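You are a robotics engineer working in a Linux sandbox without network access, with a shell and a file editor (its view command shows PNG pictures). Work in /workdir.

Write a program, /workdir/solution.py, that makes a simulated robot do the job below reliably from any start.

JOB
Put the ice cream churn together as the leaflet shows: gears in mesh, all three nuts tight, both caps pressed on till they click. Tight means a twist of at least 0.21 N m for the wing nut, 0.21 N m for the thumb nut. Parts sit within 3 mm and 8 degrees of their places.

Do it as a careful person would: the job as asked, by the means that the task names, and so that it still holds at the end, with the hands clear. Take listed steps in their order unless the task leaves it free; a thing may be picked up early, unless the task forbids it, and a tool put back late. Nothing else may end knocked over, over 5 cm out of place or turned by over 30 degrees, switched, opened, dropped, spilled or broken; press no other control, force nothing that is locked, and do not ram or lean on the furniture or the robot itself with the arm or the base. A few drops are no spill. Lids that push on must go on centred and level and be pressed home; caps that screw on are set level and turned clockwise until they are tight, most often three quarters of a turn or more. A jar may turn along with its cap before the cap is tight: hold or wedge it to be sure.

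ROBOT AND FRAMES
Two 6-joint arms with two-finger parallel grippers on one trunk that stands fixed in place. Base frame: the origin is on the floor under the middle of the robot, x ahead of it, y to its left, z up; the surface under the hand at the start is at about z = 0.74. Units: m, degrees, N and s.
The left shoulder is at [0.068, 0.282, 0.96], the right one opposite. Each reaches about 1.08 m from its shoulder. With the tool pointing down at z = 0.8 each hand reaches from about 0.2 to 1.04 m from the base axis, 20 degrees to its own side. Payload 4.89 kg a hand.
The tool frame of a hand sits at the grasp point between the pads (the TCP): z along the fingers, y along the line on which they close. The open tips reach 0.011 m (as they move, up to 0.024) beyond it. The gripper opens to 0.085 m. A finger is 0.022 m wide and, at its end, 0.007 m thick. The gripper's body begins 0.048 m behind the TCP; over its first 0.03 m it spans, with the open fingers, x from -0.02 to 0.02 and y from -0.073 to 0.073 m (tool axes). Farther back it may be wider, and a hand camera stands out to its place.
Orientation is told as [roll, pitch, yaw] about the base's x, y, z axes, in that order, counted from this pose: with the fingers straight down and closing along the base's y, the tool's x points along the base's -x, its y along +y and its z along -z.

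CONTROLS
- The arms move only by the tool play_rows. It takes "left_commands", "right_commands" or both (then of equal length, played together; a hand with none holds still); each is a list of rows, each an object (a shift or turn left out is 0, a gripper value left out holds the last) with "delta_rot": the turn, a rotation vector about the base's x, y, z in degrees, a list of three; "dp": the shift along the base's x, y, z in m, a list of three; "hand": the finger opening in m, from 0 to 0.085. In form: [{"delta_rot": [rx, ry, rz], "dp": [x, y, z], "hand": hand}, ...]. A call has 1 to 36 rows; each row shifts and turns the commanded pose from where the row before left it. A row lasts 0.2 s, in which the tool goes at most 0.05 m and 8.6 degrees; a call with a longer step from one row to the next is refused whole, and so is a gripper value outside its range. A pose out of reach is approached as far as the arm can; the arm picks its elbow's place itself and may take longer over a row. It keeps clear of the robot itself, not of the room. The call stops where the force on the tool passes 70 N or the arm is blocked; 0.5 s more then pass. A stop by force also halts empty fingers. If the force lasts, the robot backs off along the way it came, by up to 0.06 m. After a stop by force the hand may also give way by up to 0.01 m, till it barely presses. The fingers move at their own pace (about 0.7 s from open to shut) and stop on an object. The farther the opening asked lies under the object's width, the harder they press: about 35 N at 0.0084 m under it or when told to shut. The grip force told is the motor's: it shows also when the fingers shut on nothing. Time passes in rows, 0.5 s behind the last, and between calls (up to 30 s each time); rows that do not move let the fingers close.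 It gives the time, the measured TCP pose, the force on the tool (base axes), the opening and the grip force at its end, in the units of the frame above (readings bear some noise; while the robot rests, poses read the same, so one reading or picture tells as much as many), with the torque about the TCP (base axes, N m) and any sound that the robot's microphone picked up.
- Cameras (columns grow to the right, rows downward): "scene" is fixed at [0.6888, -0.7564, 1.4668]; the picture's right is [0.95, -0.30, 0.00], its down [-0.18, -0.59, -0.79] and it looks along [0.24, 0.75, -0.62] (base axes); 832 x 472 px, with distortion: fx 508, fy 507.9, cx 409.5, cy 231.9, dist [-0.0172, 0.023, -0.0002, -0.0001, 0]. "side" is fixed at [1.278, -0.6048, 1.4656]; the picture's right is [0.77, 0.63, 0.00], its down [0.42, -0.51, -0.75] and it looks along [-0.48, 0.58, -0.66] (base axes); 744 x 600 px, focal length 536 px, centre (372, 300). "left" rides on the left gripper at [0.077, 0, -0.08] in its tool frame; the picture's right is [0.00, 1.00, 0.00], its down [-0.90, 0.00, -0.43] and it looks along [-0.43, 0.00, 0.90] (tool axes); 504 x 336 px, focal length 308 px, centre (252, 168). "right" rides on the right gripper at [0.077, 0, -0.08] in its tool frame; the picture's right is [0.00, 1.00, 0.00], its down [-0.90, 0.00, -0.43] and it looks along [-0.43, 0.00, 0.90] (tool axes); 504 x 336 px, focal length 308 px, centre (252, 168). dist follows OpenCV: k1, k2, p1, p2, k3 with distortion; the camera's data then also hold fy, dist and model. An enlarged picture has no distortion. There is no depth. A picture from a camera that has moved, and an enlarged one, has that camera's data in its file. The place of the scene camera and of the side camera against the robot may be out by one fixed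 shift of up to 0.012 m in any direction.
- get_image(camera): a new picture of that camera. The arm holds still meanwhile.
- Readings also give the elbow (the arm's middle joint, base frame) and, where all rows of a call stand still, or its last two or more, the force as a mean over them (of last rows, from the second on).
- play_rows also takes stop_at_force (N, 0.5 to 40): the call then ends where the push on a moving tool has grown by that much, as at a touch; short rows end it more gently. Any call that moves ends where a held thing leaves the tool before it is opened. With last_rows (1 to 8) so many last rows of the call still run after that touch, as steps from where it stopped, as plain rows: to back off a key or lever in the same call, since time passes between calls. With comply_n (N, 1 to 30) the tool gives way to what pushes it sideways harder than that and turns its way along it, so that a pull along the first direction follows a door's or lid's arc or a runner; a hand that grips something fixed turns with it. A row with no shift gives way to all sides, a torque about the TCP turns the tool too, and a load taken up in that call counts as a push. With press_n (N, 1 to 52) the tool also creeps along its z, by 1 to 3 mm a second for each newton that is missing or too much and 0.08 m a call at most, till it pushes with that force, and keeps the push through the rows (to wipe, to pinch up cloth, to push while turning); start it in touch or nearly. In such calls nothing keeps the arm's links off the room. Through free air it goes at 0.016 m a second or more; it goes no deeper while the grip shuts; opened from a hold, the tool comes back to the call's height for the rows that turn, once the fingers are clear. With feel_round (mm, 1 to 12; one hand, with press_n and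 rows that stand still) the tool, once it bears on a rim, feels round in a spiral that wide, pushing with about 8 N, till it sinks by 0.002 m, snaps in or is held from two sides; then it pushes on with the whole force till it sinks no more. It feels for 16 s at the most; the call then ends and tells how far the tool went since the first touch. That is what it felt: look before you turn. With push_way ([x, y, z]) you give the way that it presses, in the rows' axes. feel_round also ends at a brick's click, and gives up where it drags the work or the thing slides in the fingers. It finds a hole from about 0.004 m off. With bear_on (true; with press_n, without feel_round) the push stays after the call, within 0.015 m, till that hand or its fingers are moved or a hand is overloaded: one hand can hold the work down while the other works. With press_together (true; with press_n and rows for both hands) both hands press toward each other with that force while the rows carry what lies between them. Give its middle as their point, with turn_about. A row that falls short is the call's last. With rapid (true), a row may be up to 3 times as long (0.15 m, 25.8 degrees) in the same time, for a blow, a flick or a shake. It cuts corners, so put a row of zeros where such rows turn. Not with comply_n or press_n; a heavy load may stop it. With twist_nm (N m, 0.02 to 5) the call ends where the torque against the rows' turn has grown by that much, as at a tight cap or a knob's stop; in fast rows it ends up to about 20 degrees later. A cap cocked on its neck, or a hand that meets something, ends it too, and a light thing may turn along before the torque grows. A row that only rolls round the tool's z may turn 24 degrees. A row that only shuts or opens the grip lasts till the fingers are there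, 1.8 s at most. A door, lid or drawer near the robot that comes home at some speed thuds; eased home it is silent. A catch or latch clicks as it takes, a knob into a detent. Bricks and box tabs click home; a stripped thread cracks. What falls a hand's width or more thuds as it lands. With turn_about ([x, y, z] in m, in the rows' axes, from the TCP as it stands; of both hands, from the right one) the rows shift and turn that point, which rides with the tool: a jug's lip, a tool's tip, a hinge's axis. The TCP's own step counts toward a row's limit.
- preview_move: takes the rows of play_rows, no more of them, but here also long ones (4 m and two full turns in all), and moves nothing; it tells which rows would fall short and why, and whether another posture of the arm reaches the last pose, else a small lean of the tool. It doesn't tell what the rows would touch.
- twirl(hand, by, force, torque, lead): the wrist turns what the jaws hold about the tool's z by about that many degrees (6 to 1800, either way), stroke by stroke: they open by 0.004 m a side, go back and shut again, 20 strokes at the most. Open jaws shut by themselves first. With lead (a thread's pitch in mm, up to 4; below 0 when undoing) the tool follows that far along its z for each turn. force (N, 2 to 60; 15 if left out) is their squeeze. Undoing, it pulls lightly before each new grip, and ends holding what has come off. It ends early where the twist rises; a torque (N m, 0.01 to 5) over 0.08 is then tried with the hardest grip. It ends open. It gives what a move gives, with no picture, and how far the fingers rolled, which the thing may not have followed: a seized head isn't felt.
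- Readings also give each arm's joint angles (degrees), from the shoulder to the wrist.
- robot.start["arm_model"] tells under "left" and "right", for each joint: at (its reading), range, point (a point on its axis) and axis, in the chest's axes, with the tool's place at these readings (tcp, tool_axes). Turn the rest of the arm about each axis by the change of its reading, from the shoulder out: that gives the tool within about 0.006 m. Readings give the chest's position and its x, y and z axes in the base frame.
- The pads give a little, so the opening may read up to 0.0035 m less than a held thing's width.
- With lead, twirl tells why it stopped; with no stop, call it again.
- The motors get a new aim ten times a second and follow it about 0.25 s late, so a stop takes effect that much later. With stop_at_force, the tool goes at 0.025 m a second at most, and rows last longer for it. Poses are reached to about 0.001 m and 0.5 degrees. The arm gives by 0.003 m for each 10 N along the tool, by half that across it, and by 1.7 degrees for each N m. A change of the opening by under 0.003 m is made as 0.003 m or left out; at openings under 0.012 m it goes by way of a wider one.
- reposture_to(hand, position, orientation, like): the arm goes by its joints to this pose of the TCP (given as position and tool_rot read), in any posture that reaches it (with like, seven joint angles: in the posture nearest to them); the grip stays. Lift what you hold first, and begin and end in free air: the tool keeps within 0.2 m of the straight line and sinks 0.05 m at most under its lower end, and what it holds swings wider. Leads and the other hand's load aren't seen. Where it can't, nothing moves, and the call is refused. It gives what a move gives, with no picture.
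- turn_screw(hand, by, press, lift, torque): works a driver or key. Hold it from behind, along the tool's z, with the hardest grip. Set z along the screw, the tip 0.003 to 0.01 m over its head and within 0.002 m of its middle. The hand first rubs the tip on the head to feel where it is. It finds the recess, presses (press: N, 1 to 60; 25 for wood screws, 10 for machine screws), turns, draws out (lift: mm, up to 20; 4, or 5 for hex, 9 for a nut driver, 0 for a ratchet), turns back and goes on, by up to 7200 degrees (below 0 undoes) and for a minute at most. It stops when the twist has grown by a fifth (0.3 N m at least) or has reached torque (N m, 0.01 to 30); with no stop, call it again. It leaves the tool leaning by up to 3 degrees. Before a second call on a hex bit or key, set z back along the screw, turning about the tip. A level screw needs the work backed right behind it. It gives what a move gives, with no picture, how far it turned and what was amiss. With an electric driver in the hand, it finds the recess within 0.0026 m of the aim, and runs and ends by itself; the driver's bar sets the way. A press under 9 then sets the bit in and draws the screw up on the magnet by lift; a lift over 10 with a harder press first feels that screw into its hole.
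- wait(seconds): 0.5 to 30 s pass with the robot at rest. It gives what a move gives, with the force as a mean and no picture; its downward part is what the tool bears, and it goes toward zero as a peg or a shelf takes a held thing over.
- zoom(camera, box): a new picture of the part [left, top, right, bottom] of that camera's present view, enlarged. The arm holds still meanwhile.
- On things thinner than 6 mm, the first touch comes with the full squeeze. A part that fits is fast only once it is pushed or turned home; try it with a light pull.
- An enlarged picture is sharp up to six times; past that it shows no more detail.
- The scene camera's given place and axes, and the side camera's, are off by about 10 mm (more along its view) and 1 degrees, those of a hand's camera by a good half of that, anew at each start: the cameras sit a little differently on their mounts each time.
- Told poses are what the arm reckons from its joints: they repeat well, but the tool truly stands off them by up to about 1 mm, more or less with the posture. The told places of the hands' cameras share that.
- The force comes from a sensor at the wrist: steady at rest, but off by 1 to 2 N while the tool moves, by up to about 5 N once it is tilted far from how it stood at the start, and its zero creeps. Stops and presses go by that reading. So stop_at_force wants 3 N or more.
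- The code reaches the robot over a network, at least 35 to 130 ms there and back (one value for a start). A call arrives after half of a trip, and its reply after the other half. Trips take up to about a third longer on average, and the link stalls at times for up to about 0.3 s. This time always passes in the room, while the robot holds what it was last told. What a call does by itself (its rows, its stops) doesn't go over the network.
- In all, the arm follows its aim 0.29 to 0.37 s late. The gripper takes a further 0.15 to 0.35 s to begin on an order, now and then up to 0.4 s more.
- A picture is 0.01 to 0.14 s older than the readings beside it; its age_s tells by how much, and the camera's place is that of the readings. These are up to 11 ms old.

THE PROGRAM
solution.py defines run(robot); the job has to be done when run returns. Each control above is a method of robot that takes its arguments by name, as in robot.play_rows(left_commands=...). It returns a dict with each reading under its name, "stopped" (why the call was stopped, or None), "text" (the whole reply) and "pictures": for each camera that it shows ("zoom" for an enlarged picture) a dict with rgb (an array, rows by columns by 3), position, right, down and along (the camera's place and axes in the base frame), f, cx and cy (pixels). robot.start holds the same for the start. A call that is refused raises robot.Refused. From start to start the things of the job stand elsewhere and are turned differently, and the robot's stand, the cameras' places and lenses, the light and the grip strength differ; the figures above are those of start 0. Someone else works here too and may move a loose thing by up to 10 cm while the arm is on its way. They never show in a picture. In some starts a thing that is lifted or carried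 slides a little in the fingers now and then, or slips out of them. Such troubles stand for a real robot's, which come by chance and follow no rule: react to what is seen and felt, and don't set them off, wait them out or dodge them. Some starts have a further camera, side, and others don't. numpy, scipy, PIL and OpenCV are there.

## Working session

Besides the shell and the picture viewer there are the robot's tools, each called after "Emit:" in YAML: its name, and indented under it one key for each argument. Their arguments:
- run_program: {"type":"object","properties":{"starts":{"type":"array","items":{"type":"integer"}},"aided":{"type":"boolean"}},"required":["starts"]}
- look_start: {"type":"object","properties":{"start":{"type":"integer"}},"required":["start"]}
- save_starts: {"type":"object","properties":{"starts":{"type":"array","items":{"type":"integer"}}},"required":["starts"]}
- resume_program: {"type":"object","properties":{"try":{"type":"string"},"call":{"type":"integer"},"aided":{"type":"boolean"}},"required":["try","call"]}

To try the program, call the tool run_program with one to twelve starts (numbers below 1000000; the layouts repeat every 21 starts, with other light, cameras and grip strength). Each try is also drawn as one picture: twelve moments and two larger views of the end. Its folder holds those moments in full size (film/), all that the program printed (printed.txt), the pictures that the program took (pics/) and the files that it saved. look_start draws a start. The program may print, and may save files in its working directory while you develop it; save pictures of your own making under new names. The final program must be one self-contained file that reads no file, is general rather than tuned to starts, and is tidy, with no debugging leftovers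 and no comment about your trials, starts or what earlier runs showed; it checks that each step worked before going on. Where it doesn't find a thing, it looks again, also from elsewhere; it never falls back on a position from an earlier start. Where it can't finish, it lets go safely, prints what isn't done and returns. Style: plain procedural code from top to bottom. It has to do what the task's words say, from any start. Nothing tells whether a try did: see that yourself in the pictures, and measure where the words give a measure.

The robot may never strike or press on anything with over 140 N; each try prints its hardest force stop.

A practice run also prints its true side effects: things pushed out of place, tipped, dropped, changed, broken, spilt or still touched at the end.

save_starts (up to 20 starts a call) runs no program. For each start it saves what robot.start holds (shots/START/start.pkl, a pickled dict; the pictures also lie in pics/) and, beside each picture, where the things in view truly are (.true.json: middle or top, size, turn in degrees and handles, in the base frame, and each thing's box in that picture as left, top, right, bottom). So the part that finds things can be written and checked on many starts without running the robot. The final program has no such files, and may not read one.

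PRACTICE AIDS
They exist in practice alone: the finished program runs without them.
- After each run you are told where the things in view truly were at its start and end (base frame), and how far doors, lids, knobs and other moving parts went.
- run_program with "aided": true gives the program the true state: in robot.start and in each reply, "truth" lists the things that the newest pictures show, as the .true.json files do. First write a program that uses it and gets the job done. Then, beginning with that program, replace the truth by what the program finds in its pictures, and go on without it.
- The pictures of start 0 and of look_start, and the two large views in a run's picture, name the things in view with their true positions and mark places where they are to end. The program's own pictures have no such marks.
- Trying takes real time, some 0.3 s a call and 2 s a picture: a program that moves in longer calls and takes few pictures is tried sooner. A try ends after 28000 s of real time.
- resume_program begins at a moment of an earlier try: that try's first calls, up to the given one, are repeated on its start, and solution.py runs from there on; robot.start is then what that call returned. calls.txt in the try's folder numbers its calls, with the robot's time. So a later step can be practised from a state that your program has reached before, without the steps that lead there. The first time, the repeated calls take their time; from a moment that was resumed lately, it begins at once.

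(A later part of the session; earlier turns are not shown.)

```bash
cd /workdir; cat src/10_geometry.py src/20_shapes.py src/30_fit.py
```

```text
import cv2
import numpy as np
from scipy.optimize import least_squares
from scipy.spatial.transform import Rotation

MM = 0.001
UP = np.array([0.0, 0.0, 1.0])


# ---------------------------------------------------------------- poses (4 x 4 matrices, base frame)

def frame(position=(0, 0, 0), turn=(0, 0, 0)):
    """A pose from a position and a rotation vector in degrees."""
    pose = np.eye(4)
    pose[:3, :3] = Rotation.from_rotvec(np.array(turn, float), degrees=True).as_matrix()
    pose[:3, 3] = position
    return pose


def upright(x, y, z, yaw=0.0):
    return frame((x, y, z), (0, 0, yaw))


def inverse(pose):
    return np.linalg.inv(pose)


def apply(pose, points):
    return np.asarray(points, float) @ pose[:3, :3].T + pose[:3, 3]


def shifted(pose, shift):
    return frame(shift) @ pose


def turned(pose, turn, about=None):
    """The pose turned by a rotation vector in base axes, about a point (its own origin if left out)."""
    about = pose[:3, 3] if about is None else np.asarray(about, float)
    return frame(about) @ frame(turn=turn) @ frame(-about) @ pose


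def turn_between(first, second):
    return Rotation.from_matrix(second[:3, :3] @ first[:3, :3].T).as_rotvec(degrees=True)


def yaw_of(pose):
    return np.degrees(np.arctan2(pose[1, 0], pose[0, 0]))


def lean_of(pose):
    return np.degrees(np.arccos(np.clip(pose[2, 2], -1, 1)))


def toppled(pose):
    return lean_of(pose) > 45


def wrap(angle, period=360.0):
    return (angle + period / 2) % period - period / 2


def heading(angle):
    return np.array([np.cos(np.radians(angle)), np.sin(np.radians(angle)), 0.0])


def bearing(vector):
    return np.degrees(np.arctan2(vector[1], vector[0]))


def gap(first, second):
    """The level distance between two points."""
    return float(np.hypot(first[0] - second[0], first[1] - second[1]))


# ---------------------------------------------------------------- shapes (given in mm, z up from the foot)
# A shape is a list of items: edges that show in a picture, round walls that show as
# silhouettes, and solids that hide what lies behind them.

def ring(radius, z, x=0.0, y=0.0, count=48):
    angle = (np.arange(count) + 0.5) * 2 * np.pi / count
    cos, sin, zero = np.cos(angle), np.sin(angle), np.zeros(count)
    points = np.stack([x + radius * cos, y + radius * sin, z + zero], 1)
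    return [("edge", points * MM, np.stack([-sin, cos, zero], 1))]


def line(start, end, count=8):
    start, end = np.array(start, float), np.array(end, float)
    share = (np.arange(count)[:, None] + 1.0) / (count + 1)
    along = (end - start) / np.linalg.norm(end - start)
    return [("edge", (start + share * (end - start)) * MM, np.tile(along, (count, 1)))]


def rectangle(length, width, z, x=0.0, y=0.0, counts=(8, 8)):
    corners = [(x + a * length / 2, y + b * width / 2, z) for a, b in ((1, 1), (-1, 1), (-1, -1), (1, -1))]
    return [item for i in range(4) for item in line(corners[i], corners[(i + 1) % 4], counts[i % 2])]


def polygon(radius, z, sides, count):
    corners = [radius * heading(360.0 * i / sides) + z * UP for i in range(sides + 1)]
    return [item for i in range(sides) for item in line(corners[i], corners[i + 1], count)]


def wall(radius, low, high, x=0.0, y=0.0, count=8, top_radius=None):
    radii = np.linspace(radius, top_radius or radius, count + 2)[1:-1]
    heights = np.linspace(low, high, count + 2)[1:-1]
    return [("wall", np.array([x, y]) * MM, radii * MM, heights * MM)]


def round_solid(radius, low, high, x=0.0, y=0.0, bore=0.0):
    return [("round", np.array([x, y, radius, bore, low, high]) * MM)]


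def box_solid(length, width, low, high, x=0.0, y=0.0):
    return [("box", np.array([x - length / 2, y - width / 2, low]) * MM,
             np.array([x + length / 2, y + width / 2, high]) * MM)]


def cylinder(radius, low, high, x=0.0, y=0.0, count=48):
    return (ring(radius, high, x, y, count) + wall(radius, low, high, x, y, count // 6)
            + round_solid(radius, low, high, x, y))


def pin(radius, low, high, chamfer, x=0.0):
    return (wall(radius, low, high - chamfer, x, count=10) + ring(radius, high - chamfer, x, count=20)
            + ring(radius - chamfer, high, x, count=24)
            + round_solid(radius, low, high - chamfer, x) + round_solid(radius - chamfer, low, high, x))


def block(length, width, low, high, x=0.0, y=0.0, counts=(8, 8)):
    return rectangle(length, width, high, x, y, counts) + box_solid(length, width, low, high, x, y)


def box_edges(length, width, low, high, x=0.0, counts=(8, 8, 3)):
    """The lower and the upright edges of a box."""
    corners = [(x + a * length / 2, b * width / 2) for a in (1, -1) for b in (1, -1)]
    return (rectangle(length, width, low, x, 0, counts)
            + [item for corner in corners for item in line((*corner, low), (*corner, high), counts[2])])


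def teeth(count, root, tip, z, root_width, tip_width):
    """The flanks and gaps of a gear's top face; one tooth points along x."""
    items = []
    for i in range(count):
        place = frame(turn=(0, 0, 360.0 * i / count))
        for side in (1, -1):
            items += line(*apply(place, [(root, side * root_width / 2, z), (tip, side * tip_width / 2, z)]), 3)
    return items


def patch(colour, points, leans=(0, 45)):
    """Points that show in a colour while the part leans within that range."""
    return [("patch", np.array(points, float) * MM, colour, leans)]


def patches(shape, pose):
    return [item[1:3] for item in shape if item[0] == "patch" and item[3][0] <= lean_of(pose) <= item[3][1]]


def dots(radius, z, x=0.0, y=0.0, count=8):
    return ring(radius, z, x, y, count)[0][1] / MM


def hidden(shape, points, eye):
    """Which points (shape's frame) the shape's solids hide from the eye."""
    ray = eye - points
    ray[np.abs(ray) < 1e-9] = 1e-9
    result = np.zeros(len(points), bool)
    slack = 0.3 * MM
    for item in shape:
        if item[0] == "box":
            a, b = (item[1] + slack - points) / ray, (item[2] - slack - points) / ray
            result |= np.maximum(np.minimum(a, b).max(1), 0) < np.minimum(np.maximum(a, b).min(1), 1)
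        elif item[0] == "round":
            x, y, radius, bore, low, high = item[1]
            a, b = (low + slack - points[:, 2]) / ray[:, 2], (high - slack - points[:, 2]) / ray[:, 2]
            first, last = np.maximum(np.minimum(a, b), 0), np.minimum(np.maximum(a, b), 1)
            offset, level = points[:, :2] - (x, y), ray[:, :2]
            nearest = np.clip(-(offset * level).sum(1) / (level ** 2).sum(1), first, last)
            reach = [np.linalg.norm(offset + share[:, None] * level, axis=1) for share in (nearest, first, last)]
            outside_bore = np.maximum(reach[1], reach[2]) > bore + slack if bore else True
            result |= (first < last) & (reach[0] < radius - slack) & outside_bore
    return result


def outline(shape, eye):
    """Points and tangents of the shape's edges and silhouettes, for an eye in the shape's frame."""
    points, tangents = [], []
    for item in shape:
        if item[0] == "edge":
            points.append(item[1])
            tangents.append(item[2])
        elif item[0] == "wall":
            _, centre, radii, heights = item
            to_eye = eye[:2] - centre
            slope = (radii[-1] - radii[0]) / (heights[-1] - heights[0])
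            at_eye = radii[0] + slope * (eye[2] - heights[0])
            spread = np.arccos(np.clip(at_eye / np.linalg.norm(to_eye), -1, 1))
            for angle in np.arctan2(to_eye[1], to_eye[0]) + np.array([spread, -spread]):
                out = np.array([np.cos(angle), np.sin(angle)])
                points.append(np.column_stack([centre + radii[:, None] * out, heights]))
                tangents.append(np.tile([*(slope * out), 1.0], (len(radii), 1)))
    return np.vstack(points), np.vstack(tangents)


def corners_of(box, margin=0.0):
    return np.stack(np.meshgrid(*zip(box[1] - margin, box[2] + margin)), -1).reshape(-1, 3)


def extent_of(shape, pose):
    """How far the shape reaches, on the level, from its own origin."""
    return np.linalg.norm(outline(shape, np.ones(3))[0] @ pose[:2, :3].T, axis=1).max()


def depth_outside(shape, points):
    """How far the points (shape's frame) lie outside the shape's solids; below zero inside."""
    result = np.full(len(points), np.inf)
    for item in shape:
        if item[0] == "box":
            beyond = np.maximum(item[1] - points, points - item[2])
        elif item[0] == "round":
            x, y, radius, bore, low, high = item[1]
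            out = np.hypot(points[:, 0] - x, points[:, 1] - y)
            beyond = np.column_stack([np.maximum(out - radius, bore - out if bore else -1.0),
                                      np.maximum(low - points[:, 2], points[:, 2] - high)])
        else:
            continue
        result = np.minimum(result, np.linalg.norm(np.maximum(beyond, 0), axis=1) + np.minimum(beyond.max(1), 0))
    return result


def skin(shape, spacing):
    """Points spread over the shape's solids."""
    def spread(low, high):
        return np.linspace(low, high, int(np.ceil((high - low) / spacing)) + 1)

    points = []
    for item in shape:
        if item[0] == "box":
            grid = np.stack(np.meshgrid(*map(spread, item[1], item[2])), -1).reshape(-1, 3)
            points.append(grid[((grid == item[1]) | (grid == item[2])).any(1)])
        elif item[0] == "round":
            x, y, radius, bore, low, high = item[1]
            for r in spread(bore, radius):
                angles = np.linspace(0, 2 * np.pi, int(2 * np.pi * r / spacing) + 4, endpoint=False)
                for z in spread(low, high) if r in (radius, bore) else (high,):
                    points.append(np.column_stack([x + r * np.cos(angles), y + r * np.sin(angles), z + 0 * angles]))
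    return np.vstack(points)


# ---------------------------------------------------------------- the parts of the churn

def tub_shape():
    shape = (polygon(96.2, 135, 18, 4) + polygon(86, 135, 18, 4) + round_solid(94, 110, 135, bore=85)
             + round_solid(89, 55, 110, bore=81) + round_solid(83, 0, 55, bore=76) + round_solid(80, 0, 12)
             + patch("wood", dots(91, 135, count=18)) + patch("wood", dots(80, 100, count=9)))
    for side in (1, -1):
        x = 110.0 * side
        shape += (block(29.3, 31.9, 144, 150, x - 0.7 * side) + box_solid(6, 32, 95, 144, 95.5 * side)
                  + pin(3.04, 150, 172.8, 1, x) + patch("green", dots(10, 150, x, count=6)))
    return shape


def can_shape():
    return (ring(44.8, 118, count=96) + ring(48, 118) + ring(48, 0) + wall(48, 0, 118, count=12)
            + round_solid(48, 0, 118, bore=45) + round_solid(48, 0, 4)
            + ring(12.5, 15, count=24) + ring(8.3, 15, count=24)
            + patch("dark", dots(45, 105, count=12)) + patch("pale", dots(46.5, 118, count=12)))


def dasher_shape():
    shape = (wall(5, 18.5, 67) + wall(5, 79.5, 143, count=16) + ring(5, 143, count=16) + round_solid(5, 0, 143)
             + block(6.72, 6.72, 143, 160.6, counts=(4, 4)) + pin(3.24, 160.6, 171.3, 1)
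             + patch("steel", [(0, 0, z) for z in (100, 120, 140, 160)]))
    shape += [item for x in (3.36, -3.36) for y in (3.36, -3.36) for item in line((x, y, 143), (x, y, 160.6), 8)]
    for low, high in ((9, 18.5), (67.5, 79.5)):
        shape += block(83.8, 15.9, low, high, counts=(16, 5)) + rectangle(83.8, 15.9, low, counts=(8, 3))
        shape += patch("steel", [(x, 0, high) for x in (-20, -12, 12, 20)])
        for x in (32, -32):
            shape += rectangle(14.6, 6.6, high, x, counts=(5, 3))
    return shape


def slat_shape():
    return (block(13.7, 5.7, 0, 90, counts=(8, 5)) + box_edges(13.7, 5.7, 0, 90, counts=(8, 5, 12))
            + patch("wood", [(0, 0, z) for z in (30, 50, 70, 90)]))


def stand_shape():
    return (block(110, 120, 0, 24, counts=(16, 16)) + rectangle(110, 120, 0)
            + patch("wood", [(x, y, 24) for x in (-48, 0, 48) for y in (-53, -10, 53)])
            + [item for x in (25, -25) for item in rectangle(16, 8, 24, x, -30, (4, 3))])


def lid_shape():
    return (ring(51, 9.5, count=72) + round_solid(51, 6, 9.5) + round_solid(44, 0, 6) + cylinder(13.8, 9.5, 23.7)
            + ring(5.7, 23.7, count=32) + patch("dark", dots(2.5, 23.7, count=4))
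            + patch("pale", dots(40, 9.5)) + patch("pale", dots(10, 23.7, count=4)))


def frame_shape():
    return (block(252, 40, 0, 10, counts=(40, 10)) + ring(5.5, 10, count=24)
            + ring(3.5, 10, 110, count=16) + ring(3.5, 10, -110, count=16) + pin(5.08, 10, 42.3, 1.05, 50)
            + patch("green", [(x, y, 10) for x in range(-120, 121, 30) for y in (-14, 14)]))


def wing_nut_shape():
    shape = (cylinder(7.95, 0, 9.65, count=32) + ring(7.95, 0, count=24) + ring(3.35, 9.65, count=24)
             + patch("dark", dots(1.2, 9.4, count=3)) + patch("steel", [(0, 6, 9.4), (0, -6, 9.4)]))
    for side in (1, -1):
        shape += (block(4.9, 3.7, 6.3, 18.65, 13.25 * side, counts=(4, 3)) + box_solid(4, 3.7, 4, 13, 9 * side)
                  + patch("steel", [(13 * side, 0, 17), (10 * side, 0, 12)]))
        for y in (1.85, -1.85):
            shape += (line((6.2 * side, y, 9.65), (10.8 * side, y, 18.65), 4) + line((8 * side, y, 2.2), (15.7 * side, y, 6.3), 4)
                      + line((15.7 * side, y, 6.3), (15.7 * side, y, 18.65), 4))
    return shape


def small_gear_shape():
    return (teeth(16, 17.5, 22.4, 8.3, 4.5, 1.45) + round_solid(21.5, 0, 8.3) + cylinder(13.7, 8.3, 36.3)
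            + block(16.7, 16.7, 36.3, 44.6) + pin(3.08, 44.6, 57.1, 1)
            + patch("red", dots(17, 8.3)) + patch("red", dots(11, 36.3)))


def large_gear_shape():
    return (teeth(24, 27.5, 32.5, 8.6, 4.6, 1.55) + round_solid(32, 0, 8.6) + block(22, 22, 8.6, 18.4)
            + rectangle(7.4, 7.4, 18.4, counts=(6, 6)) + patch("cream", dots(22, 8.6)) + patch("dark", dots(1, 18.4, count=2)))


def crank_shape():
    return (block(29.7, 29.7, 0, 10) + rectangle(29.7, 29.7, 0, counts=(5, 5)) + rectangle(17.7, 17.7, 10)
            + block(61, 15.9, 0, 9, 45.3, counts=(16, 5)) + pin(4.03, 9, 56.1, 1.2, 66)
            + patch("green", [(12, 12, 10), (12, -12, 10), (-12, 12, 10), (-12, -12, 10), (-12, 0, 10)])
            + patch("green", [(x, 0, 9) for x in (22, 34, 46, 56, 73)]))


def cap_shape(colour):
    return (cylinder(8.9, 0, 11.8) + ring(8.9, 0) + ring(7, 13.9) + round_solid(7, 11.8, 13.9)
            + patch(colour, dots(5, 13.9)))


def thumb_nut_shape():
    return (ring(13.7, 0, count=72) + round_solid(13.7, 0, 2) + ring(13.1, 14.8, count=29) + round_solid(13, 2, 14.8)
            + ring(3.65, 14.8, count=32) + patch("black", dots(9.5, 15)))


def grip_shape():
    return (cylinder(11.85, 0, 36) + ring(11.85, 0) + ring(5.7, 36, count=24) + ring(4.5, 35, count=16)
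            + patch("brown", dots(9, 36)) + patch("brown", [(0, 0, 8), (0, 0, 16)]) + patch("dark", dots(1.5, 35, count=2)))


def tip_reach(opening):
    """How far the finger tips stand beyond the TCP."""
    return 0.024 - 0.057 + np.sqrt(0.057 ** 2 - (opening / 2 - 0.0063) ** 2)


def gripper_shape(opening):
    """Fingers, linkage, body and camera, in the tool's frame."""
    half, tip = opening / MM / 2, tip_reach(opening) / MM
    shape = (box_solid(40, 80, -100, -48) + round_solid(40, -280, -95) + box_solid(36, 30, -120, -84, 80)
             + box_solid(26, 38, -126, -84, -45))
    for side in (1, -1):
        shape += (box_solid(22, 7, tip - 37.5, tip, 0, side * (half + 3.5))
                  + box_solid(15, 13, tip - 43, tip - 7, 0, side * (half + 6.5))
                  + box_solid(36, 33, tip - 62, tip - 43, 0, side * (half + 16.5))
                  + box_solid(28, 30, tip - 108, tip - 62, 0, side * (49 + 0.3 * half)))
    return shape


# kind: its shape and the angle after which it looks the same (0: round)
KINDS = {
    "tub": (tub_shape(), 180), "can": (can_shape(), 0), "stand": (stand_shape(), 360),
    "dasher": (dasher_shape(), 180), "slat": (slat_shape(), 180), "lid": (lid_shape(), 0),
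    "frame": (frame_shape(), 360), "wing nut": (wing_nut_shape(), 180), "large gear": (large_gear_shape(), 90),
    "small gear": (small_gear_shape(), 90), "crank": (crank_shape(), 360), "shaft cap": (cap_shape("gold"), 0),
    "thumb nut": (thumb_nut_shape(), 0), "grip": (grip_shape(), 0), "grip cap": (cap_shape("red"), 0),
    "gripper": (gripper_shape(0.008), 360),
}

FALLEN, ON_SIDE, OVERTURNED = (45, 180), (45, 150), (150, 180)


def fallen_cap(colour):
    return (ring(3.4, 0, count=24) + patch(colour, dots(4, 6, count=6), ON_SIDE)
            + patch(colour, dots(6.5, 0), OVERTURNED) + patch("dark", dots(1, 0, count=2), OVERTURNED))


# kind: the turns that lay it into the poses in which it can come to rest, and the edges and colours that show only then
RESTS = {
    "dasher": ([(90, 0, 0), (0, 90, 0)],
               box_edges(83.8, 15.9, 9, 18.5)[4:] + box_edges(83.8, 15.9, 67.5, 79.5)[4:] + ring(5, 0, count=16)
               + patch("busy", [(0, 0, z) for z in range(10, 171, 20)] + [(x, 0, z) for x in (40, -40) for z in (14, 73)], FALLEN)),
    "slat": ([(90, 0, 0), (0, 90, 0)], patch("wood", [(0, 0, z) for z in range(5, 90, 10)], FALLEN)),
    "frame": ([(90, 0, 0), (-90, 0, 0)], box_edges(252, 40, 0, 10, counts=(40, 10, 3))
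              + patch("green", [(x, y, 5) for x in range(-120, 121, 30) for y in (-12, 12)], FALLEN)),
    "wing nut": ([(123, 0, 0), (88, 16, 16), (88, -16, -16), (180, 0, 0)],
                 ring(4.5, 0, count=20) + patch("busy", [(0, 0, 5), (13, 0, 14), (-13, 0, 14)], FALLEN)
                 + patch("steel", [(5, 0, 5), (-5, 0, 5), (13, 0, 14), (-13, 0, 14)], FALLEN)),
    "large gear": ([(180, 0, 0)], teeth(24, 27.5, 32.5, 0, 4.6, 1.55) + rectangle(7.4, 7.4, 0, counts=(6, 6))
                   + patch("cream", dots(22, 3), FALLEN)),
    "small gear": ([(104, 0, 0)], teeth(16, 17.5, 22.4, 0, 4.5, 1.45) + ring(5.5, 0, count=20)
                   + patch("red", np.vstack([dots(15, 4, count=4), dots(8, 18, count=4), dots(8, 32, count=4)]), FALLEN)),
    "crank": ([(96, 0, 0), (-96, 0, 0), (0, 150, 0)], box_edges(61, 15.9, 0, 9, 45.3, (16, 5, 3))
              + box_edges(29.7, 29.7, 0, 10)[4:] + rectangle(17.7, 17.7, 0)
              + patch("green", [(0, 12, 5), (0, -12, 5), (-12, 0, 5)] + [(x, 0, 4.5) for x in (14, 30, 46, 60, 72)], FALLEN)),
    "shaft cap": ([(90, 0, 0), (180, 0, 0)], fallen_cap("gold")),
    "grip cap": ([(90, 0, 0), (180, 0, 0)], fallen_cap("red")),
    "thumb nut": ([(92, 0, 0), (180, 0, 0)], ring(4.5, -0.5, count=32) + ring(14.3, -0.5, count=72) + round_solid(14.3, -0.5, 2)
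                  + patch("black", dots(8, 10), ON_SIDE) + patch("gold", dots(9, 0), OVERTURNED)),
    "grip": ([(90, 0, 0), (180, 0, 0)], ring(4.5, 0, count=24)
             + patch("brown", [(0, 0, z) for z in (8, 14, 22, 28)], ON_SIDE) + patch("brown", dots(8.5, 0), OVERTURNED)),
}


# ---------------------------------------------------------------- fitting shapes to pictures

CAMERA_SWAY = 0.00025


def project(view, points, camera=None):
    local = apply(inverse(view["camera"] if camera is None else camera), points)
    return view["centre"] + view["f"] * local[..., :2] / np.maximum(local[..., 2:], 1e-3)


def inside(view, pixels):
    margin = view.get("margin", 3)
    width, height = view["size"]
    return ((pixels[..., 0] >= margin) & (pixels[..., 0] < width - 1 - margin)
            & (pixels[..., 1] >= margin) & (pixels[..., 1] < height - 1 - margin))


def sample(image, pixels):
    pixels = pixels.astype(np.float32)
    return cv2.remap(image, pixels[..., 0], pixels[..., 1], cv2.INTER_LINEAR, borderMode=cv2.BORDER_REPLICATE)


def lens_of(taken):
    return {"f": taken["f"], "centre": np.array([taken["cx"], taken["cy"]]) - 0.5, "size": taken["rgb"].shape[1::-1]}


def finger_mask(view, tool, opening):
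    """The pixels that the camera's own gripper covers."""
    mask = np.zeros(view["size"][::-1], np.uint8)
    for item in gripper_shape(opening)[4:]:
        corners = corners_of(item, 0.7 * MM)
        corners[:, 2] = np.maximum(corners[:, 2], -0.085)
        pixels = np.clip(project(view, apply(tool, corners)), -2e4, 2e4).astype(np.int32)
        cv2.fillConvexPoly(mask, cv2.convexHull(pixels), 1)
    return mask > 0


def make_view(taken, tool, opening, correction):
    """A picture ready for fitting. The camera's place comes from the tool's reading, its axes from the picture."""
    told = tool @ MOUNT
    told[:3, :3] = Rotation.from_matrix(np.column_stack([taken[k] for k in ("right", "down", "along")])).as_matrix()
    image = cv2.GaussianBlur(np.log(taken["rgb"].astype(np.float32) + 40.0), (0, 0), 0.8)
    view = dict(lens_of(taken), told=told, camera=told @ correction, rgb=taken["rgb"], image=image, screens=[], tool=tool, opening=opening)
    view["fingers"] = finger_mask(view, tool, opening)
    return view


def visible_edges(view, shape, pose, camera=None):
    """The shape's outline points that the view shows: points (shape's frame), pixels, normals, mask."""
    camera = view["camera"] if camera is None else camera
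    eye = apply(inverse(pose), camera[:3, 3])
    points, tangents = outline(shape, eye)
    pixels = project(view, apply(pose, points), camera)
    along = project(view, apply(pose, points + tangents * 1e-4), camera) - pixels
    normals = along[:, ::-1] * (1, -1) / (np.linalg.norm(along, axis=1, keepdims=True) + 1e-12)
    shown = inside(view, pixels) & ~hidden(shape, points, eye)
    if "margin" not in view:
        shown[shown] = ~view["fingers"][tuple(pixels[shown, ::-1].astype(int).T)]
    for other, place in view["screens"]:
        into = inverse(place)
        shown &= ~hidden(other, apply(into @ pose, points), apply(into, camera[:3, 3]))
    return points, pixels, normals, shown


def nearest_edges(view, pixels, normals, spread):
    """For each point the offset (pixels, along its normal) and strength of the best edge close by."""
    steps = np.arange(-np.ceil(2.5 * spread) - 1, np.ceil(2.5 * spread) + 1.25, 0.5)
    across = pixels[:, None] + steps[None, :, None] * normals[:, None]
    tangents = normals[:, None, ::-1] * (1, -1)
    profile = sum(sample(view["image"], across + k * tangents) for k in (-1.5, 0, 1.5)) / 3
    slope = np.linalg.norm(profile[:, 2:] - profile[:, :-2], axis=2)
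    before, here, after = slope[:, :-2], slope[:, 1:-1], slope[:, 2:]
    merit = np.sqrt(here) * np.exp(-0.5 * (steps[2:-2] / spread) ** 2) * (here >= before) * (here > after)
    best = (np.arange(len(pixels)), merit.argmax(1))
    bend = np.minimum(before[best] - 2 * here[best] + after[best], -1e-6)
    offset = steps[2:-2][best[1]] + 0.5 * np.clip(0.5 * (before[best] - after[best]) / bend, -1, 1)
    return offset, here[best] * (merit[best] > 0)


def adjust(layout, loose, spreads=(4, 3, 2, 1.5, 1.2, 1.2)):
    """Find the values for which layout(values), a list of (view, shape, pose, camera), matches the pictures.

    loose gives how far from zero each value may be expected to lie. Returns the values and
    the share of the outline that found an edge."""
    loose = np.array(loose, float)
    values, support = np.zeros(len(loose)), 0.0
    for spread in spreads:
        aims = []
        for view, shape, pose, camera in layout(values):
            points, pixels, normals, shown = visible_edges(view, shape, pose, camera)
            offset, strength = nearest_edges(view, pixels, normals, spread)
            aims.append((points[shown], normals[shown], (pixels + offset[:, None] * normals)[shown], strength[shown]))
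        strength = np.concatenate([aim[3] for aim in aims])
        if len(strength) < 12:
            return values, 0.0

        def misfit(trial):
            return np.concatenate([((project(view, apply(pose, points), camera) - pixels) * normals).sum(1)
                                   for (view, _, pose, camera), (points, normals, pixels, _) in zip(layout(trial), aims)])

        error = misfit(values)
        slopes = np.column_stack([(misfit(values + step * 1e-3) - error) * 1e3 for step in np.diag(loose)])
        trust, step = strength ** 2 / (strength ** 2 + 0.03 ** 2), np.zeros(len(loose))
        for _ in range(5):
            weight = trust / (1 + ((error + slopes @ step) / (0.5 * spread)) ** 2) / 4
            step = -np.linalg.solve((slopes.T * weight) @ slopes + np.eye(len(loose)),
                                    (slopes.T * weight) @ error + values / loose)
        values = values + step * loose
        support = float(np.mean(trust * (np.abs(error + slopes @ step) < 1.2)))
    return values, support


def edge_maps(view, reach):
    """How clearly (0 to 255) an edge with each of eight normals passes within reach (pixels) of each pixel."""
    maps = view.setdefault("maps", {})
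    if reach not in maps:
        across, down = (cv2.Sobel(view["image"], cv2.CV_32F, *order, scale=0.125) for order in ((1, 0), (0, 1)))
        angles = np.arange(8, dtype=np.float32) * np.float32(np.pi / 8)
        slopes = [np.linalg.norm(across * np.cos(a) + down * np.sin(a), axis=2) for a in angles]
        layers = []
        for i in range(8):
            pure = np.maximum(slopes[i] - 1.5 * slopes[(i + 4) % 8], 0)
            clear = pure ** 2 / (pure ** 2 + 0.03 ** 2)
            if reach > 1:
                clear = cv2.dilate(clear, np.ones((2 * (reach // 2) + 1,) * 2, np.uint8))
            layers.append(cv2.GaussianBlur(clear, (0, 0), 0.5 * reach))
        maps[reach] = np.rint(255 * np.stack(layers)).astype(np.uint8)
    return maps[reach]


def shifted_pixels(view, points, shifts):
    """The whole pixels of the points under each shift, and which of them are in the picture and free of the fingers."""
    into = inverse(view["camera"])
    local = apply(into, points).astype(np.float32)[None] + (shifts @ into[:3, :3].T).astype(np.float32)[:, None]
    pixels = np.rint(view["centre"] + view["f"] * local[..., :2] / np.maximum(local[..., 2:], 1e-3)).astype(np.int32)
    within = inside(view, pixels)
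    pixels *= within[..., None]
    return pixels, within & ~view["fingers"][pixels[..., 1], pixels[..., 0]]


def scan(view, shape, pose, shifts, reach):
    """For each shift of the pose, the sum of edge evidence along the outline and the number of points in view."""
    total, count = np.zeros(len(shifts)), np.zeros(len(shifts))
    tiles = np.unique(np.rint(shifts[:, :2] / 0.08) @ (1, 1000), return_inverse=True)[1]
    for tile in range(tiles.max() + 1):
        cells = tiles == tile
        middle = shifts[cells].mean(0)
        trial = shifted(pose, middle)
        if len(shifts) > cells.sum() and not inside(dict(view, margin=-120), project(view, trial[:3, 3])):
            continue
        points, _, normals, shown = visible_edges(dict(view, margin=-60), shape, trial)
        pixels, within = shifted_pixels(view, apply(trial, points[shown]), shifts[cells] - middle)
        layer = np.rint(np.arctan2(normals[shown, 1], normals[shown, 0]) * 8 / np.pi).astype(int) % 8
        total[cells] = (edge_maps(view, reach)[layer, pixels[..., 1], pixels[..., 0]] * within).sum(1) / 255
        count[cells] = within.sum(1)
    return total, count


def span(half, step):
    count = int(np.ceil(half / step - 1e-9))
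    return np.arange(-count, count + 1) * step


def search(views, shape, pose, half, yaw_half=0.0, rises=(0.0,), reach=3):
    """The level shift (and yaw, and rise) of the pose at which the shape lies best on the pictures' edges."""
    pixel = min(np.linalg.norm(view["camera"][:3, 3] - pose[:3, 3]) / view["f"] for view in views)
    step = max(reach * pixel, half / 20)
    reach = int(round(step / pixel))
    extent = extent_of(shape, pose)
    shifts = np.stack(np.meshgrid(span(half, step), span(half, step), rises), -1).reshape(-1, 3)
    best = (-1.0, pose)
    for yaw in span(yaw_half, min(np.degrees(1.2 * step / extent), 6.0)):
        trial = turned(pose, (0, 0, yaw))
        total, count = np.sum([scan(view, shape, trial, shifts, reach) for view in views], 0)
        score = total / np.maximum(count, 0.8 * count.max() + 1)
        if score.max() > best[0]:
            best = (float(score.max()), shifted(trial, shifts[score.argmax()]))
    return best[1], best[0]


def nudged(pose, values, about=None):
    """The pose moved by [x, y, z, and a rotation vector in degrees], in base axes."""
    return shifted(turned(pose, values[3:6], about), values[:3])


def refine(views, shape, pose, loose, spreads=(6, 4, 3, 2, 1.5, 1.2, 1.2)):
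    """The pose settled on the pictures' edges; loose holds the six allowances of nudged().

    Each camera may stand a little off its told place."""
    free = np.eye(6)[np.array(loose) > 0]

    def layout(values):
        trial = nudged(pose, values[:len(free)] @ free)
        sways = values[len(free):].reshape(-1, 2)
        return [(view, shape, trial, view["camera"] @ frame((*sway, 0))) for view, sway in zip(views, sways)]

    values, support = adjust(layout, [*(free @ loose), *[CAMERA_SWAY] * 2 * len(views)], spreads)
    return nudged(pose, values[:len(free)] @ free), support
```

```bash
cd /workdir; cat src/35_detect.py src/40_motion.py src/50_world.py
```

```text
# ---------------------------------------------------------------- finding parts in wide pictures

# colour: ranges of hue (degrees), saturation and brightness, against the table's white
COLOURS = {
    "wood": (22, 48, 0.18, 0.9, 0.25, 2.0), "green": (110, 195, 0.28, 1.0, 0.06, 0.65),
    "red": (-15, 9, 0.5, 1.0, 0.14, 2.0), "gold": (33, 56, 0.48, 1.0, 0.25, 1.3),
    "brown": (9, 26, 0.36, 0.9, 0.15, 0.68), "black": (-90, 270, 0.0, 0.6, 0.0, 0.3),
    "dark": (-90, 270, 0.0, 1.0, 0.0, 0.6), "cream": (28, 75, 0.04, 0.35, 0.55, 2.0),
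    "pale": (-90, 270, 0.0, 0.32, 0.4, 3.0), "steel": (-90, 270, 0.0, 0.28, 0.25, 3.0),
}


def colour_map(view, colour):
    """Which pixels have the colour; "busy" stands for any colour close to a clear edge."""
    maps = view.setdefault("maps", {})
    if colour == "busy" and colour not in maps:
        maps[colour] = cv2.dilate((edge_maps(view, 1).max(0) > 153).astype(np.uint8), np.ones((9, 9), np.uint8))
    if "hsv" not in maps:
        pixels = view["rgb"][::4, ::4].reshape(-1, 3).astype(np.float32) + 1
        greyness = pixels.min(1) / pixels.max(1)
        pale = pixels[greyness >= min(0.62, np.percentile(greyness, 80))]
        white = np.median(pale[pale.sum(1) >= np.median(pale.sum(1))], 0)
        maps["hsv"] = cv2.cvtColor(cv2.GaussianBlur(view["rgb"] / white, (0, 0), 0.6), cv2.COLOR_RGB2HSV)
        maps["hsv"][..., 0] = wrap(maps["hsv"][..., 0] - 90) + 90
    if colour not in maps:
        ranges = np.array(COLOURS[colour])
        mask = ((maps["hsv"] >= ranges[::2]) & (maps["hsv"] <= ranges[1::2])).all(2)
        maps[colour] = cv2.dilate(mask.astype(np.uint8), np.ones((2, 2), np.uint8))
    return maps[colour]


def known_mask(view, things):
    """The pixels that the things, a list of (shape, pose), cover."""
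    mask = np.zeros(view["size"][::-1], np.uint8)
    for shape, pose in things:
        for item in (item for item in shape if item[0] in ("box", "round")):
            pixels = np.clip(project(view, apply(pose, skin([item], 0.012))), -2e4, 2e4).astype(np.int32)
            cv2.fillConvexPoly(mask, cv2.convexHull(pixels), 1)
    return cv2.dilate(mask, np.ones((9, 9), np.uint8))


def colour_hits(views, colour, points):
    """For each point, in how many views it has the colour and in how many it shows at all."""
    hits = np.zeros((len(points), 2), np.float32)
    for view in views:
        pixels, within = (part[0] for part in shifted_pixels(view, points, np.zeros((1, 3))))
        cells = pixels[:, 1], pixels[:, 0]
        hits[:, 0] += colour_map(view, colour)[cells] * within * (1 - 0.4 * view["known"][cells] if "known" in view else 1)
        hits[:, 1] += within
    return hits


def colour_share(views, shape, pose, grid, plans):
    """For the pose moved to each point of a level grid, how well its patches have their colours (0 to 1)."""
    step, size, sums = grid[0, 1, 0] - grid[0, 0, 0], grid.shape[1::-1], {}
    for points, colour in patches(shape, pose):
        for x, y, z in apply(pose, points) - pose[:3, 3]:
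            key = (colour, round(z / 0.002))
            if key not in plans:
                plans[key] = colour_hits(views, colour, grid.reshape(-1, 3) + z * UP).reshape(*grid.shape[:2], 2)
            moved = cv2.warpAffine(plans[key], np.array([[1, 0, -x / step], [0, 1, -y / step]]), size)
            sums[colour] = sums.get(colour, 0) + moved
    return np.prod([total[..., 0] / (total[..., 1] + 0.5) for total in sums.values()], 0).ravel() ** (1 / len(sums))


def likeness(views, shape, pose, left_out=None):
    """How well the shape's patches have their colours at the pose (0 to 1)."""
    sums = {}
    for points, colour in patches(shape, pose):
        if colour != left_out:
            sums[colour] = sums.get(colour, 0) + colour_hits(views, colour, apply(pose, points)).sum(0)
    return np.prod([hits / (count + 0.5) for hits, count in sums.values()]) ** (1 / max(1, len(sums)))


def calm(views, shape, pose):
    """1 where the bench around the shape is mostly bare, less amid a tangle of edges such as the leaflet's drawings."""
    body = apply(pose, outline(shape, np.ones(3))[0])
    middle = np.append(body.mean(0)[:2], body[:, 2].min())
    radius = np.linalg.norm((body - middle)[:, :2], axis=1).max() + 0.015
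    busy, seen = colour_hits(views, "busy", middle + dots(radius, 0, count=24)).sum(0)
    return 1 - 0.7 * max(0.0, busy / (seen + 1) - 0.35)


def candidates(views, shape, symmetry, pose, half, others, count):
    """The likeliest places of the shape, as (score, pose), best first.

    The pose is shifted by up to half (x and y) and turned about the upright; others are the
    (shape, pose) of the things whose places are taken."""
    extent = extent_of(shape, pose)
    step = max(0.003, extent / 25)
    turn = np.clip(np.degrees(1.5 * step / extent), 4, 20)
    grid = np.stack(np.meshgrid(span(half[0] + extent, step), span(half[1] + extent, step), 0.0), -1)[:, :, 0]
    shifts = grid.reshape(-1, 3)
    allowed = (np.abs(shifts[:, :2]) <= np.array(half) + step).all(1)
    for other, place in others:
        near = np.flatnonzero(np.hypot(*(shifts + pose[:3, 3] - place[:3, 3])[:, :2].T) < extent_of(other, place) + 0.02)
        feet = shifts[near] + pose[:3, 3] + 0.003 * UP
        allowed[near] &= depth_outside(other, apply(inverse(place), feet)) > 0.002
    plans, likely = {}, []
    trials = [turned(pose, (0, 0, yaw)) for yaw in (np.arange(0, symmetry, turn) if symmetry else [0.0])]
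    shares = [colour_share(views, shape, trial, grid + pose[:3, 3], plans) * allowed for trial in trials]
    least = max(0.3, 0.7 * np.max(shares) * (extent > 0.04 and symmetry > 0))
    for trial, share in zip(trials, shares):
        cells = np.argsort(-share)[:max(500, int(2e5 / len(trials) ** 1.5))]
        cells = cells[share[cells] > least]
        if len(cells):
            total, shown = 0, 0.3 * len(outline(shape, np.ones(3))[0])
            for view in views:
                reach = max(2, int(round(step * view["f"] / (view["camera"][2, 3] - pose[2, 3] + 0.03))))
                evidence, points = scan(view, shape, trial, shifts[cells], reach)
                total, shown = total + evidence, shown + points
            score = total / shown * np.sqrt(share[cells])
            likely += [(score[i], shifted(trial, shifts[cells[i]])) for i in np.argsort(-score)[:150]]
    picked = []
    for _, trial in sorted(likely, key=lambda entry: -entry[0]):
        if len(picked) < count and all(gap(trial[:3, 3], other[:3, 3]) > max(0.015, extent / 3) for other in picked):
            picked.append(trial)
    results = []
    for trial in picked:
        showing = sorted(views, key=lambda view: -visible_edges(view, shape, trial)[3].sum())[:3]
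        trial, _ = search(showing, shape, trial, 1.5 * step, 2 * turn * bool(symmetry), reach=2)
        trial, support = refine(showing, shape, trial, (0.003, 0.003, 0, 0, 0, 4 * bool(symmetry)), spreads=(2, 1.5, 1.2))
        seen = sum(visible_edges(view, shape, trial)[3].mean() for view in showing)
        results.append((support * np.sqrt(likeness(showing, shape, trial) * seen / (seen + 0.25)), trial))
    return sorted(results, key=lambda entry: -entry[0])


# ---------------------------------------------------------------- the arms

SIDE = {"left": 1.0, "right": -1.0}
OTHER = {"left": "right", "right": "left"}
DOWN = frame(turn=(0, 180, 0))
MOUNT = frame((0.077, 0, -0.08)) @ frame(turn=(0, -25.4, 0)) @ frame(turn=(0, 0, 90))
ARM_OFFSET, WRIST_LINK, HAND_LENGTH, ARM_LENGTH = 0.134, 0.100, 0.242, 0.817
WRIST_RANGE = 165.0
TABLE_HEIGHT = 0.74

now = {}


class Trouble(Exception):
    """A step did not work."""


def tool_pose(position, yaw=0.0, tilt=0.0):
    """The tool pointing down at that yaw; tilt > 0 swings the fingers away from the camera's side."""
    return frame(position, (0, 0, yaw)) @ frame(turn=(0, -tilt, 0)) @ DOWN


def arm_heading(hand, pose):
    wrist = pose[:3, 3] - HAND_LENGTH * pose[:3, 2] - now["shoulder"][hand]
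    return bearing(wrist) + SIDE[hand] * np.degrees(np.arcsin(min(1.0, ARM_OFFSET / np.hypot(*wrist[:2]))))


def lean_and_yaw(hand, pose):
    """The tool's lean from straight down (a rotation vector) and its yaw on the branch that the wrist has."""
    axis = np.cross(-UP, pose[:3, 2])
    lean = axis / (np.linalg.norm(axis) + 1e-12) * np.degrees(np.arccos(np.clip(-pose[2, 2], -1, 1)))
    facing = arm_heading(hand, pose)
    return lean, facing + wrap(yaw_of(frame(turn=-lean) @ pose @ DOWN) - facing)


def wrist_link(hand, pose):
    """The level normal of the arm's plane, and the direction of the link between the first two wrist joints."""
    normal = heading(arm_heading(hand, pose) + 90)
    link = np.cross(pose[:3, 2], normal)
    return normal, link / np.linalg.norm(link)


def wrist_joints(hand, pose):
    """The two wrist joints behind the tool and the end of the forearm."""
    normal, link = wrist_link(hand, pose)
    second = pose[:3, 3] - HAND_LENGTH * pose[:3, 2]
    first = second - WRIST_LINK * link
    return np.array([second, first, first - ((first - now["shoulder"][hand]) @ normal) * normal])


def stretch(hand, pose):
    """The distance from shoulder to wrist, and the angle of the last joint, with the tool at the pose."""
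    link = wrist_link(hand, pose)[1]
    roll = np.degrees(np.arctan2(link @ pose[:3, 1], -link @ pose[:3, 0]))
    return np.linalg.norm(wrist_joints(hand, pose)[2] - now["shoulder"][hand]), roll


def reachable(hand, pose, spare=0.008):
    length, roll = stretch(hand, pose)
    return length < ARM_LENGTH - spare and abs(roll) < WRIST_RANGE


def note(reply):
    """Take over the readings of a reply."""
    for hand in SIDE:
        if hand + "_position" in reply:
            pose = frame(reply[hand + "_position"])
            pose[:3, :3] = Rotation.from_euler("xyz", reply[hand + "_tool_rot"], degrees=True).as_matrix()
            now["tool"][hand] = pose @ DOWN
            now["force"][hand] = np.array(reply[hand + "_contact_force"])
            now["torque"][hand] = np.array(reply[hand + "_ft_torque"])
            now["opening"][hand] = reply[hand + "_opening"]
    now["reply"] = reply
    return reply


def between(hand, start, end, step=0.04, angle=8.0):
    """Evenly spaced poses from start (left out) to end."""
    (lean0, yaw0), (lean1, yaw1) = lean_and_yaw(hand, start), lean_and_yaw(hand, end)
    shift = end[:3, 3] - start[:3, 3]
    count = int(np.ceil(max(np.linalg.norm(shift) / step, (np.linalg.norm(lean1 - lean0) + abs(yaw1 - yaw0)) / angle) - 1e-4))
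    return [frame(start[:3, 3] + share * shift, lean0 + share * (lean1 - lean0))
            @ frame(turn=(0, 0, yaw0 + share * (yaw1 - yaw0))) @ DOWN for share in np.linspace(0, 1, count + 1)[1:]]


def play(hand, poses, opening=None, **options):
    """Send the tool through the poses, one row each. Returns why it stopped, or None."""
    path = [now["aim"][hand], *poses]
    rows = [{"dp": (end[:3, 3] - start[:3, 3]).tolist(), "delta_rot": turn_between(start, end).tolist()}
            for start, end in zip(path, poses)]
    if opening is not None:
        rows[0]["hand"] = float(np.clip(opening, 0, 0.085))
    for first in range(0, len(rows), 36):
        stopped = note(now["robot"].play_rows(**{hand + "_commands": rows[first:first + 36]}, **options))["stopped"]
        if stopped:
            break
    aim, tool = path[-1], now["tool"][hand]
    if stopped:
        passed = [nudged(start, share * np.append(row["dp"], row["delta_rot"]))
                  for start, row in zip(path, rows) for share in np.linspace(0, 1, 81)]
        aim = min(passed, key=lambda pose: np.linalg.norm(pose[:3] - tool[:3], axis=0) @ (0.02, 0.02, 0.02, 1))
    if "press_n" in options:
        way = np.array(options.get("push_way", tool[:3, 2]))
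        aim = shifted(aim, way * (way @ (tool - aim)[:3, 3]))
    astray = np.linalg.norm((aim - tool)[:3, 3]) > 0.004 or np.linalg.norm(turn_between(aim, tool)) > 2.5
    now["aim"][hand] = tool if astray or "feel_round" in options else aim
    return stopped


def go(hand, *poses, opening=None, step=0.047, angle=8.0, **options):
    """Move in straight lines through the poses."""
    path = [now["aim"][hand]]
    for pose in poses:
        path += between(hand, path[-1], pose, step, angle)
    return play(hand, path[1:] or path, opening, **options)


def move(hand, *poses, **options):
    """Go through the poses in free air."""
    stopped = go(hand, *poses, **options)
    if stopped:
        raise Trouble("the " + hand + " hand was stopped on its way: " + stopped)


def trim(hand, pose, within=0.0004, tries=3):
    """In free air, correct the aim until the measured tool is at the pose."""
    for _ in range(tries):
        miss, twist = pose[:3, 3] - now["tool"][hand][:3, 3], turn_between(now["tool"][hand], pose)
        if np.hypot(*miss[:2]) < within and abs(miss[2]) < 2 * within and np.linalg.norm(twist) < 0.35:
            break
        move(hand, nudged(now["aim"][hand], np.concatenate([miss, twist])))
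    now["aim"][hand] = pose if np.linalg.norm(pose[:3, 3] - now["tool"][hand][:3, 3]) < 0.002 else now["tool"][hand]


def set_jaws(hand, opening):
    play(hand, [now["aim"][hand]], opening)
    return now["opening"][hand]


# ---------------------------------------------------------------- the hand cameras

def camera_at(hand, tool):
    return tool @ MOUNT @ now["correction"][hand]


def picture(hand, points=None, border=0.0):
    """A view from the hand's camera, enlarged around the points (plus a border, in m) if there are any."""
    camera = camera_at(hand, now["tool"][hand])
    if points is None:
        taken = now["robot"].get_image(camera=hand)["pictures"][hand]
    else:
        lens = now["lens"][hand]
        size, pixels = np.array(lens["size"], float), project(lens, points, camera)
        extra = border * lens["f"] / np.linalg.norm(np.mean(points, 0) - camera[:3, 3])
        low, high = np.clip(pixels.min(0) - extra, 0, size), np.clip(pixels.max(0) + extra, 0, size)
        half = size / 2 * np.clip(((high - low) / size).max(), 1 / 6, 1)
        middle = np.clip((low + high) / 2, half, size - half)
        box = [int(round(value)) for value in (*(middle - half), *(middle + half))]
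        taken = now["robot"].zoom(camera=hand, box=box)["pictures"]["zoom"]
    return make_view(taken, now["tool"][hand], now["opening"][hand], now["correction"][hand])


def wake(robot):
    now.clear()
    for key in ("tool", "force", "torque", "opening", "shoulder", "lens", "correction", "table", "parts", "held", "bias"):
        now[key] = {}
    note(robot.start)
    now.update(robot=robot, aim=dict(now["tool"]), fitted=["tub"], views=[], surveys=0, refuted=[], seat=np.zeros(3),
               lost=set(), stowed={"dasher", "slat 1", "slat 2"})
    for hand in SIDE:
        now["shoulder"][hand] = np.array(robot.start["chest position"]) + robot.start["arm_model"][hand]["point"][0]
        now["lens"][hand] = lens_of(robot.start["pictures"][hand])
        now["correction"][hand], now["table"][hand] = np.eye(4), TABLE_HEIGHT


# ---------------------------------------------------------------- where things are, and room for the hands

COARSE_SKINS = {kind: skin(shape, 0.006 if len(skin(shape, 0.006)) < 800 else 0.012) for kind, (shape, _) in KINDS.items()}
SIZES = {kind: np.linalg.norm(points, axis=1).max() for kind, points in COARSE_SKINS.items()}
SKINS = {kind: skin(shape, 0.002 if SIZES[kind] < 0.1 else 0.004) for kind, (shape, _) in KINDS.items()}


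def kind_of(name):
    return name.rstrip(" 12")


def fallen(name):
    return toppled(now["parts"][name])


def shape_of(name, pose=None):
    """A part's shape, with the edges that show as it lies at its known pose or at the one given."""
    lies = toppled(now["parts"][name] if pose is None else pose) and kind_of(name) in RESTS
    return KINDS[kind_of(name)][0] + (RESTS[kind_of(name)][1] if lies else [])


def symmetry_of(name, pose):
    """The turn about the upright after which the part looks the same (0: any)."""
    return KINDS[kind_of(name)][1] if abs(pose[2, 2]) > 0.995 else 360


def pose_of(name):
    for hand, (held, hold) in now["held"].items():
        if held == name:
            return now["tool"][hand] @ hold
    return now["parts"][name]


def scenery(*left_out):
    """The poses, by name, of all known things but those."""
    return {name: pose_of(name) for name in now["parts"] if name not in left_out}


def on_churn(name):
    if name not in now["parts"]:
        return False
    position = pose_of(name)[:3, 3] - pose_of("tub")[:3, 3]
    return position[2] > 0.008 and np.hypot(*position[:2]) < 0.125


def with_load(name):
    """The part, and if it is the tub, all that it carries."""
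    return [name] + [other for other in now["parts"] if name == "tub" and on_churn(other)]


def body_of(name, pose=None):
    return apply(pose_of(name) if pose is None else pose, COARSE_SKINS[kind_of(name)])


def middle_of(name, pose=None):
    body = body_of(name, pose)
    return (body.min(0) + body.max(0)) / 2


def laid(name, pose, spot):
    """The pose shifted so that the part rests on the spot, with its middle over it."""
    foot = np.append(middle_of(name, pose)[:2], apply(pose, SKINS[kind_of(name)])[:, 2].min())
    return shifted(pose, spot - foot)


def cloud_of(places):
    return np.vstack([np.full((1, 3), 9.0)] + [apply(pose, SKINS[kind_of(name)]) for name, pose in places.items()])


def segment_distance(points, start, end):
    along = end - start
    share = np.clip((points - start) @ along / (along @ along + 1e-12), 0, 1)
    return np.linalg.norm(points - start - share[:, None] * along, axis=1)


def hand_room(hand, tool, opening, cloud):
    """The least distance from the gripper and wrist to the cloud's points, and from its bulk to the table."""
    shape = gripper_shape(opening)
    local = apply(inverse(tool), cloud)
    near = local[(local[:, 2] < 0.05) & (np.abs(local[:, 0] - 0.02) < 0.105) & (np.abs(local[:, 1]) < 0.12)]
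    room = min(0.025, depth_outside(shape, near).min(initial=1.0))
    bulk = np.vstack([corners_of(item) for item in shape[:4] if item[0] == "box"])
    room = min(room, apply(tool, bulk)[:, 2].min() - now["table"][hand])
    joints = wrist_joints(hand, tool)
    if joints[:, 2].min() < cloud[1:, 2].max(initial=0) + 0.09:
        room = min(room, *(segment_distance(cloud, a, b).min() - 0.06 for a, b in zip(joints, joints[1:])))
    return min(room, joints[:, 2].min() - 0.06 - now["table"][hand])


def part_room(name, pose, places):
    """The least distance from a part at the pose to the other things."""
    body, room = body_of(name, pose), 0.05
    for other, place in places.items():
        if np.linalg.norm(body - place[:3, 3], axis=1).min() < 0.05 + SIZES[kind_of(other)]:
            room = min(room, depth_outside(shape_of(other, place), apply(inverse(place), body)).min())
    return room


def raised(hand, pose, height):
    """The pose at that height (if it is lower), drawn toward the shoulder as far as the arm needs."""
    pose = shifted(pose, (0, 0, max(0.0, height - pose[2, 3])))
    inward = heading(bearing(now["shoulder"][hand] - pose[:3, 3]))
    while stretch(hand, pose)[0] > ARM_LENGTH - 0.008:
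        pose = shifted(pose, 0.004 * inward)
    return pose


def way_out(hand, pose, opening):
    """The pose, if it is low beside the churn, moved away as far as it takes for the hand to go straight up."""
    if "tub" not in now["parts"] or not 0.1 < gap(pose[:3, 3], pose_of("tub")[:3, 3]) < 0.3:
        return pose
    cloud = cloud_of({name: pose_of(name) for name in now["fitted"]})
    outward = heading(bearing(pose[:3, 3] - pose_of("tub")[:3, 3]))
    heights = np.arange(pose[2, 3] + 0.02, pose_of("tub")[2, 3] + 0.15, 0.02)
    for _ in range(15):
        if all(hand_room(hand, raised(hand, pose, height), opening, cloud) > 0.008 for height in heights):
            break
        pose = shifted(pose, 0.01 * outward)
    return pose


def sagged(steps, free):
    """Way points through every other step, each as low as is free, with gentle slopes between."""
    heights = []
    for tool in steps:
        while free(shifted(tool, -0.015 * UP)):
            tool = shifted(tool, -0.015 * UP)
        heights.append(tool[2, 3])
    points = []
    for i in sorted({*range(0, len(steps), 2), len(steps) - 1}):
        height = np.max(heights - 0.04 * np.maximum(np.abs(np.arange(len(steps)) - i) - 2, 0))
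        points.append(shifted(steps[i], (height - steps[i][2, 3]) * UP))
    return points


def route(hand, goal, opening):
    """Way points to the goal that keep the hand clear of things, and a load as near the bench as they allow."""
    held, hold = now["held"].get(hand, (None, None))
    places = scenery(held)
    cloud = cloud_of(places)

    def free(tool):
        return (hand_room(hand, tool, opening, cloud) > 0.018
                and (not held or part_room(held, tool @ hold, places) > 0.018
                     and body_of(held, tool @ hold)[:, 2].min() > now["table"][hand] + 0.018))

    start, end = (way_out(hand, pose, opening) for pose in (now["aim"][hand], goal))
    for height in np.arange(min(start[2, 3], end[2, 3]), 1.2, 0.02):
        first, last = raised(hand, start, height), raised(hand, end, height)
        steps = [first] + between(hand, first, last, 0.02, 12.0)
        if held:
            bend = shifted(last, 0.55 * (first - last)[:3, 3])
            bend = raised(hand, turned(bend, (0, 0, arm_heading(hand, bend) - arm_heading(hand, last))), 0.0)
            steps = [first] + between(hand, first, bend, 0.022, 8.0) + between(hand, bend, last, 0.022, 8.0)
        if all(map(free, steps)):
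            return [start, *(sagged(steps, free) if held else (first, last)), end, goal]
    raise Trouble("there is no free way for the " + hand + " hand")


def travel(hand, goal, opening=None):
    """Take the hand, and what it holds, to the goal over the top of things."""
    if gap(now["aim"][OTHER[hand]][:3, 3], goal[:3, 3]) < 0.35 and "gripper" not in now["parts"]:
        park(OTHER[hand])
    move(hand, *route(hand, goal, max(now["opening"][hand], opening or 0.0)), opening=opening)


def park(hand):
    goal = tool_pose(now["shoulder"][hand] + (0.48, 0.0, 0.1))
    if gap(now["aim"][hand][:3, 3], goal[:3, 3]) > 0.01:
        move(hand, *route(hand, goal, now["opening"][hand]))


def touch(hand, name, point, reach):
    """Bring the shut finger tips down on a point of a part. Returns the height at which they meet it."""
    cloud, yaw = cloud_of(scenery(name)), lean_and_yaw(hand, now["aim"][hand])[1]
    tools = [tool_pose(point + tip_reach(0.0) * UP, yaw + swing) for swing in (0, 45, -45, 90, -90, 180)]
    tool = max(tools, key=lambda tool: (reachable(hand, tool), min(0.004, hand_room(hand, tool, 0.0, cloud))))
    travel(hand, shifted(tool, reach * UP), 0.0)
    trim(hand, shifted(tool, reach * UP))
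    if not go(hand, shifted(tool, -reach * UP), stop_at_force=4):
        raise Trouble("the " + name + " can't be felt where it should be")
    return now["tool"][hand][2, 3] - tip_reach(0.0)
```

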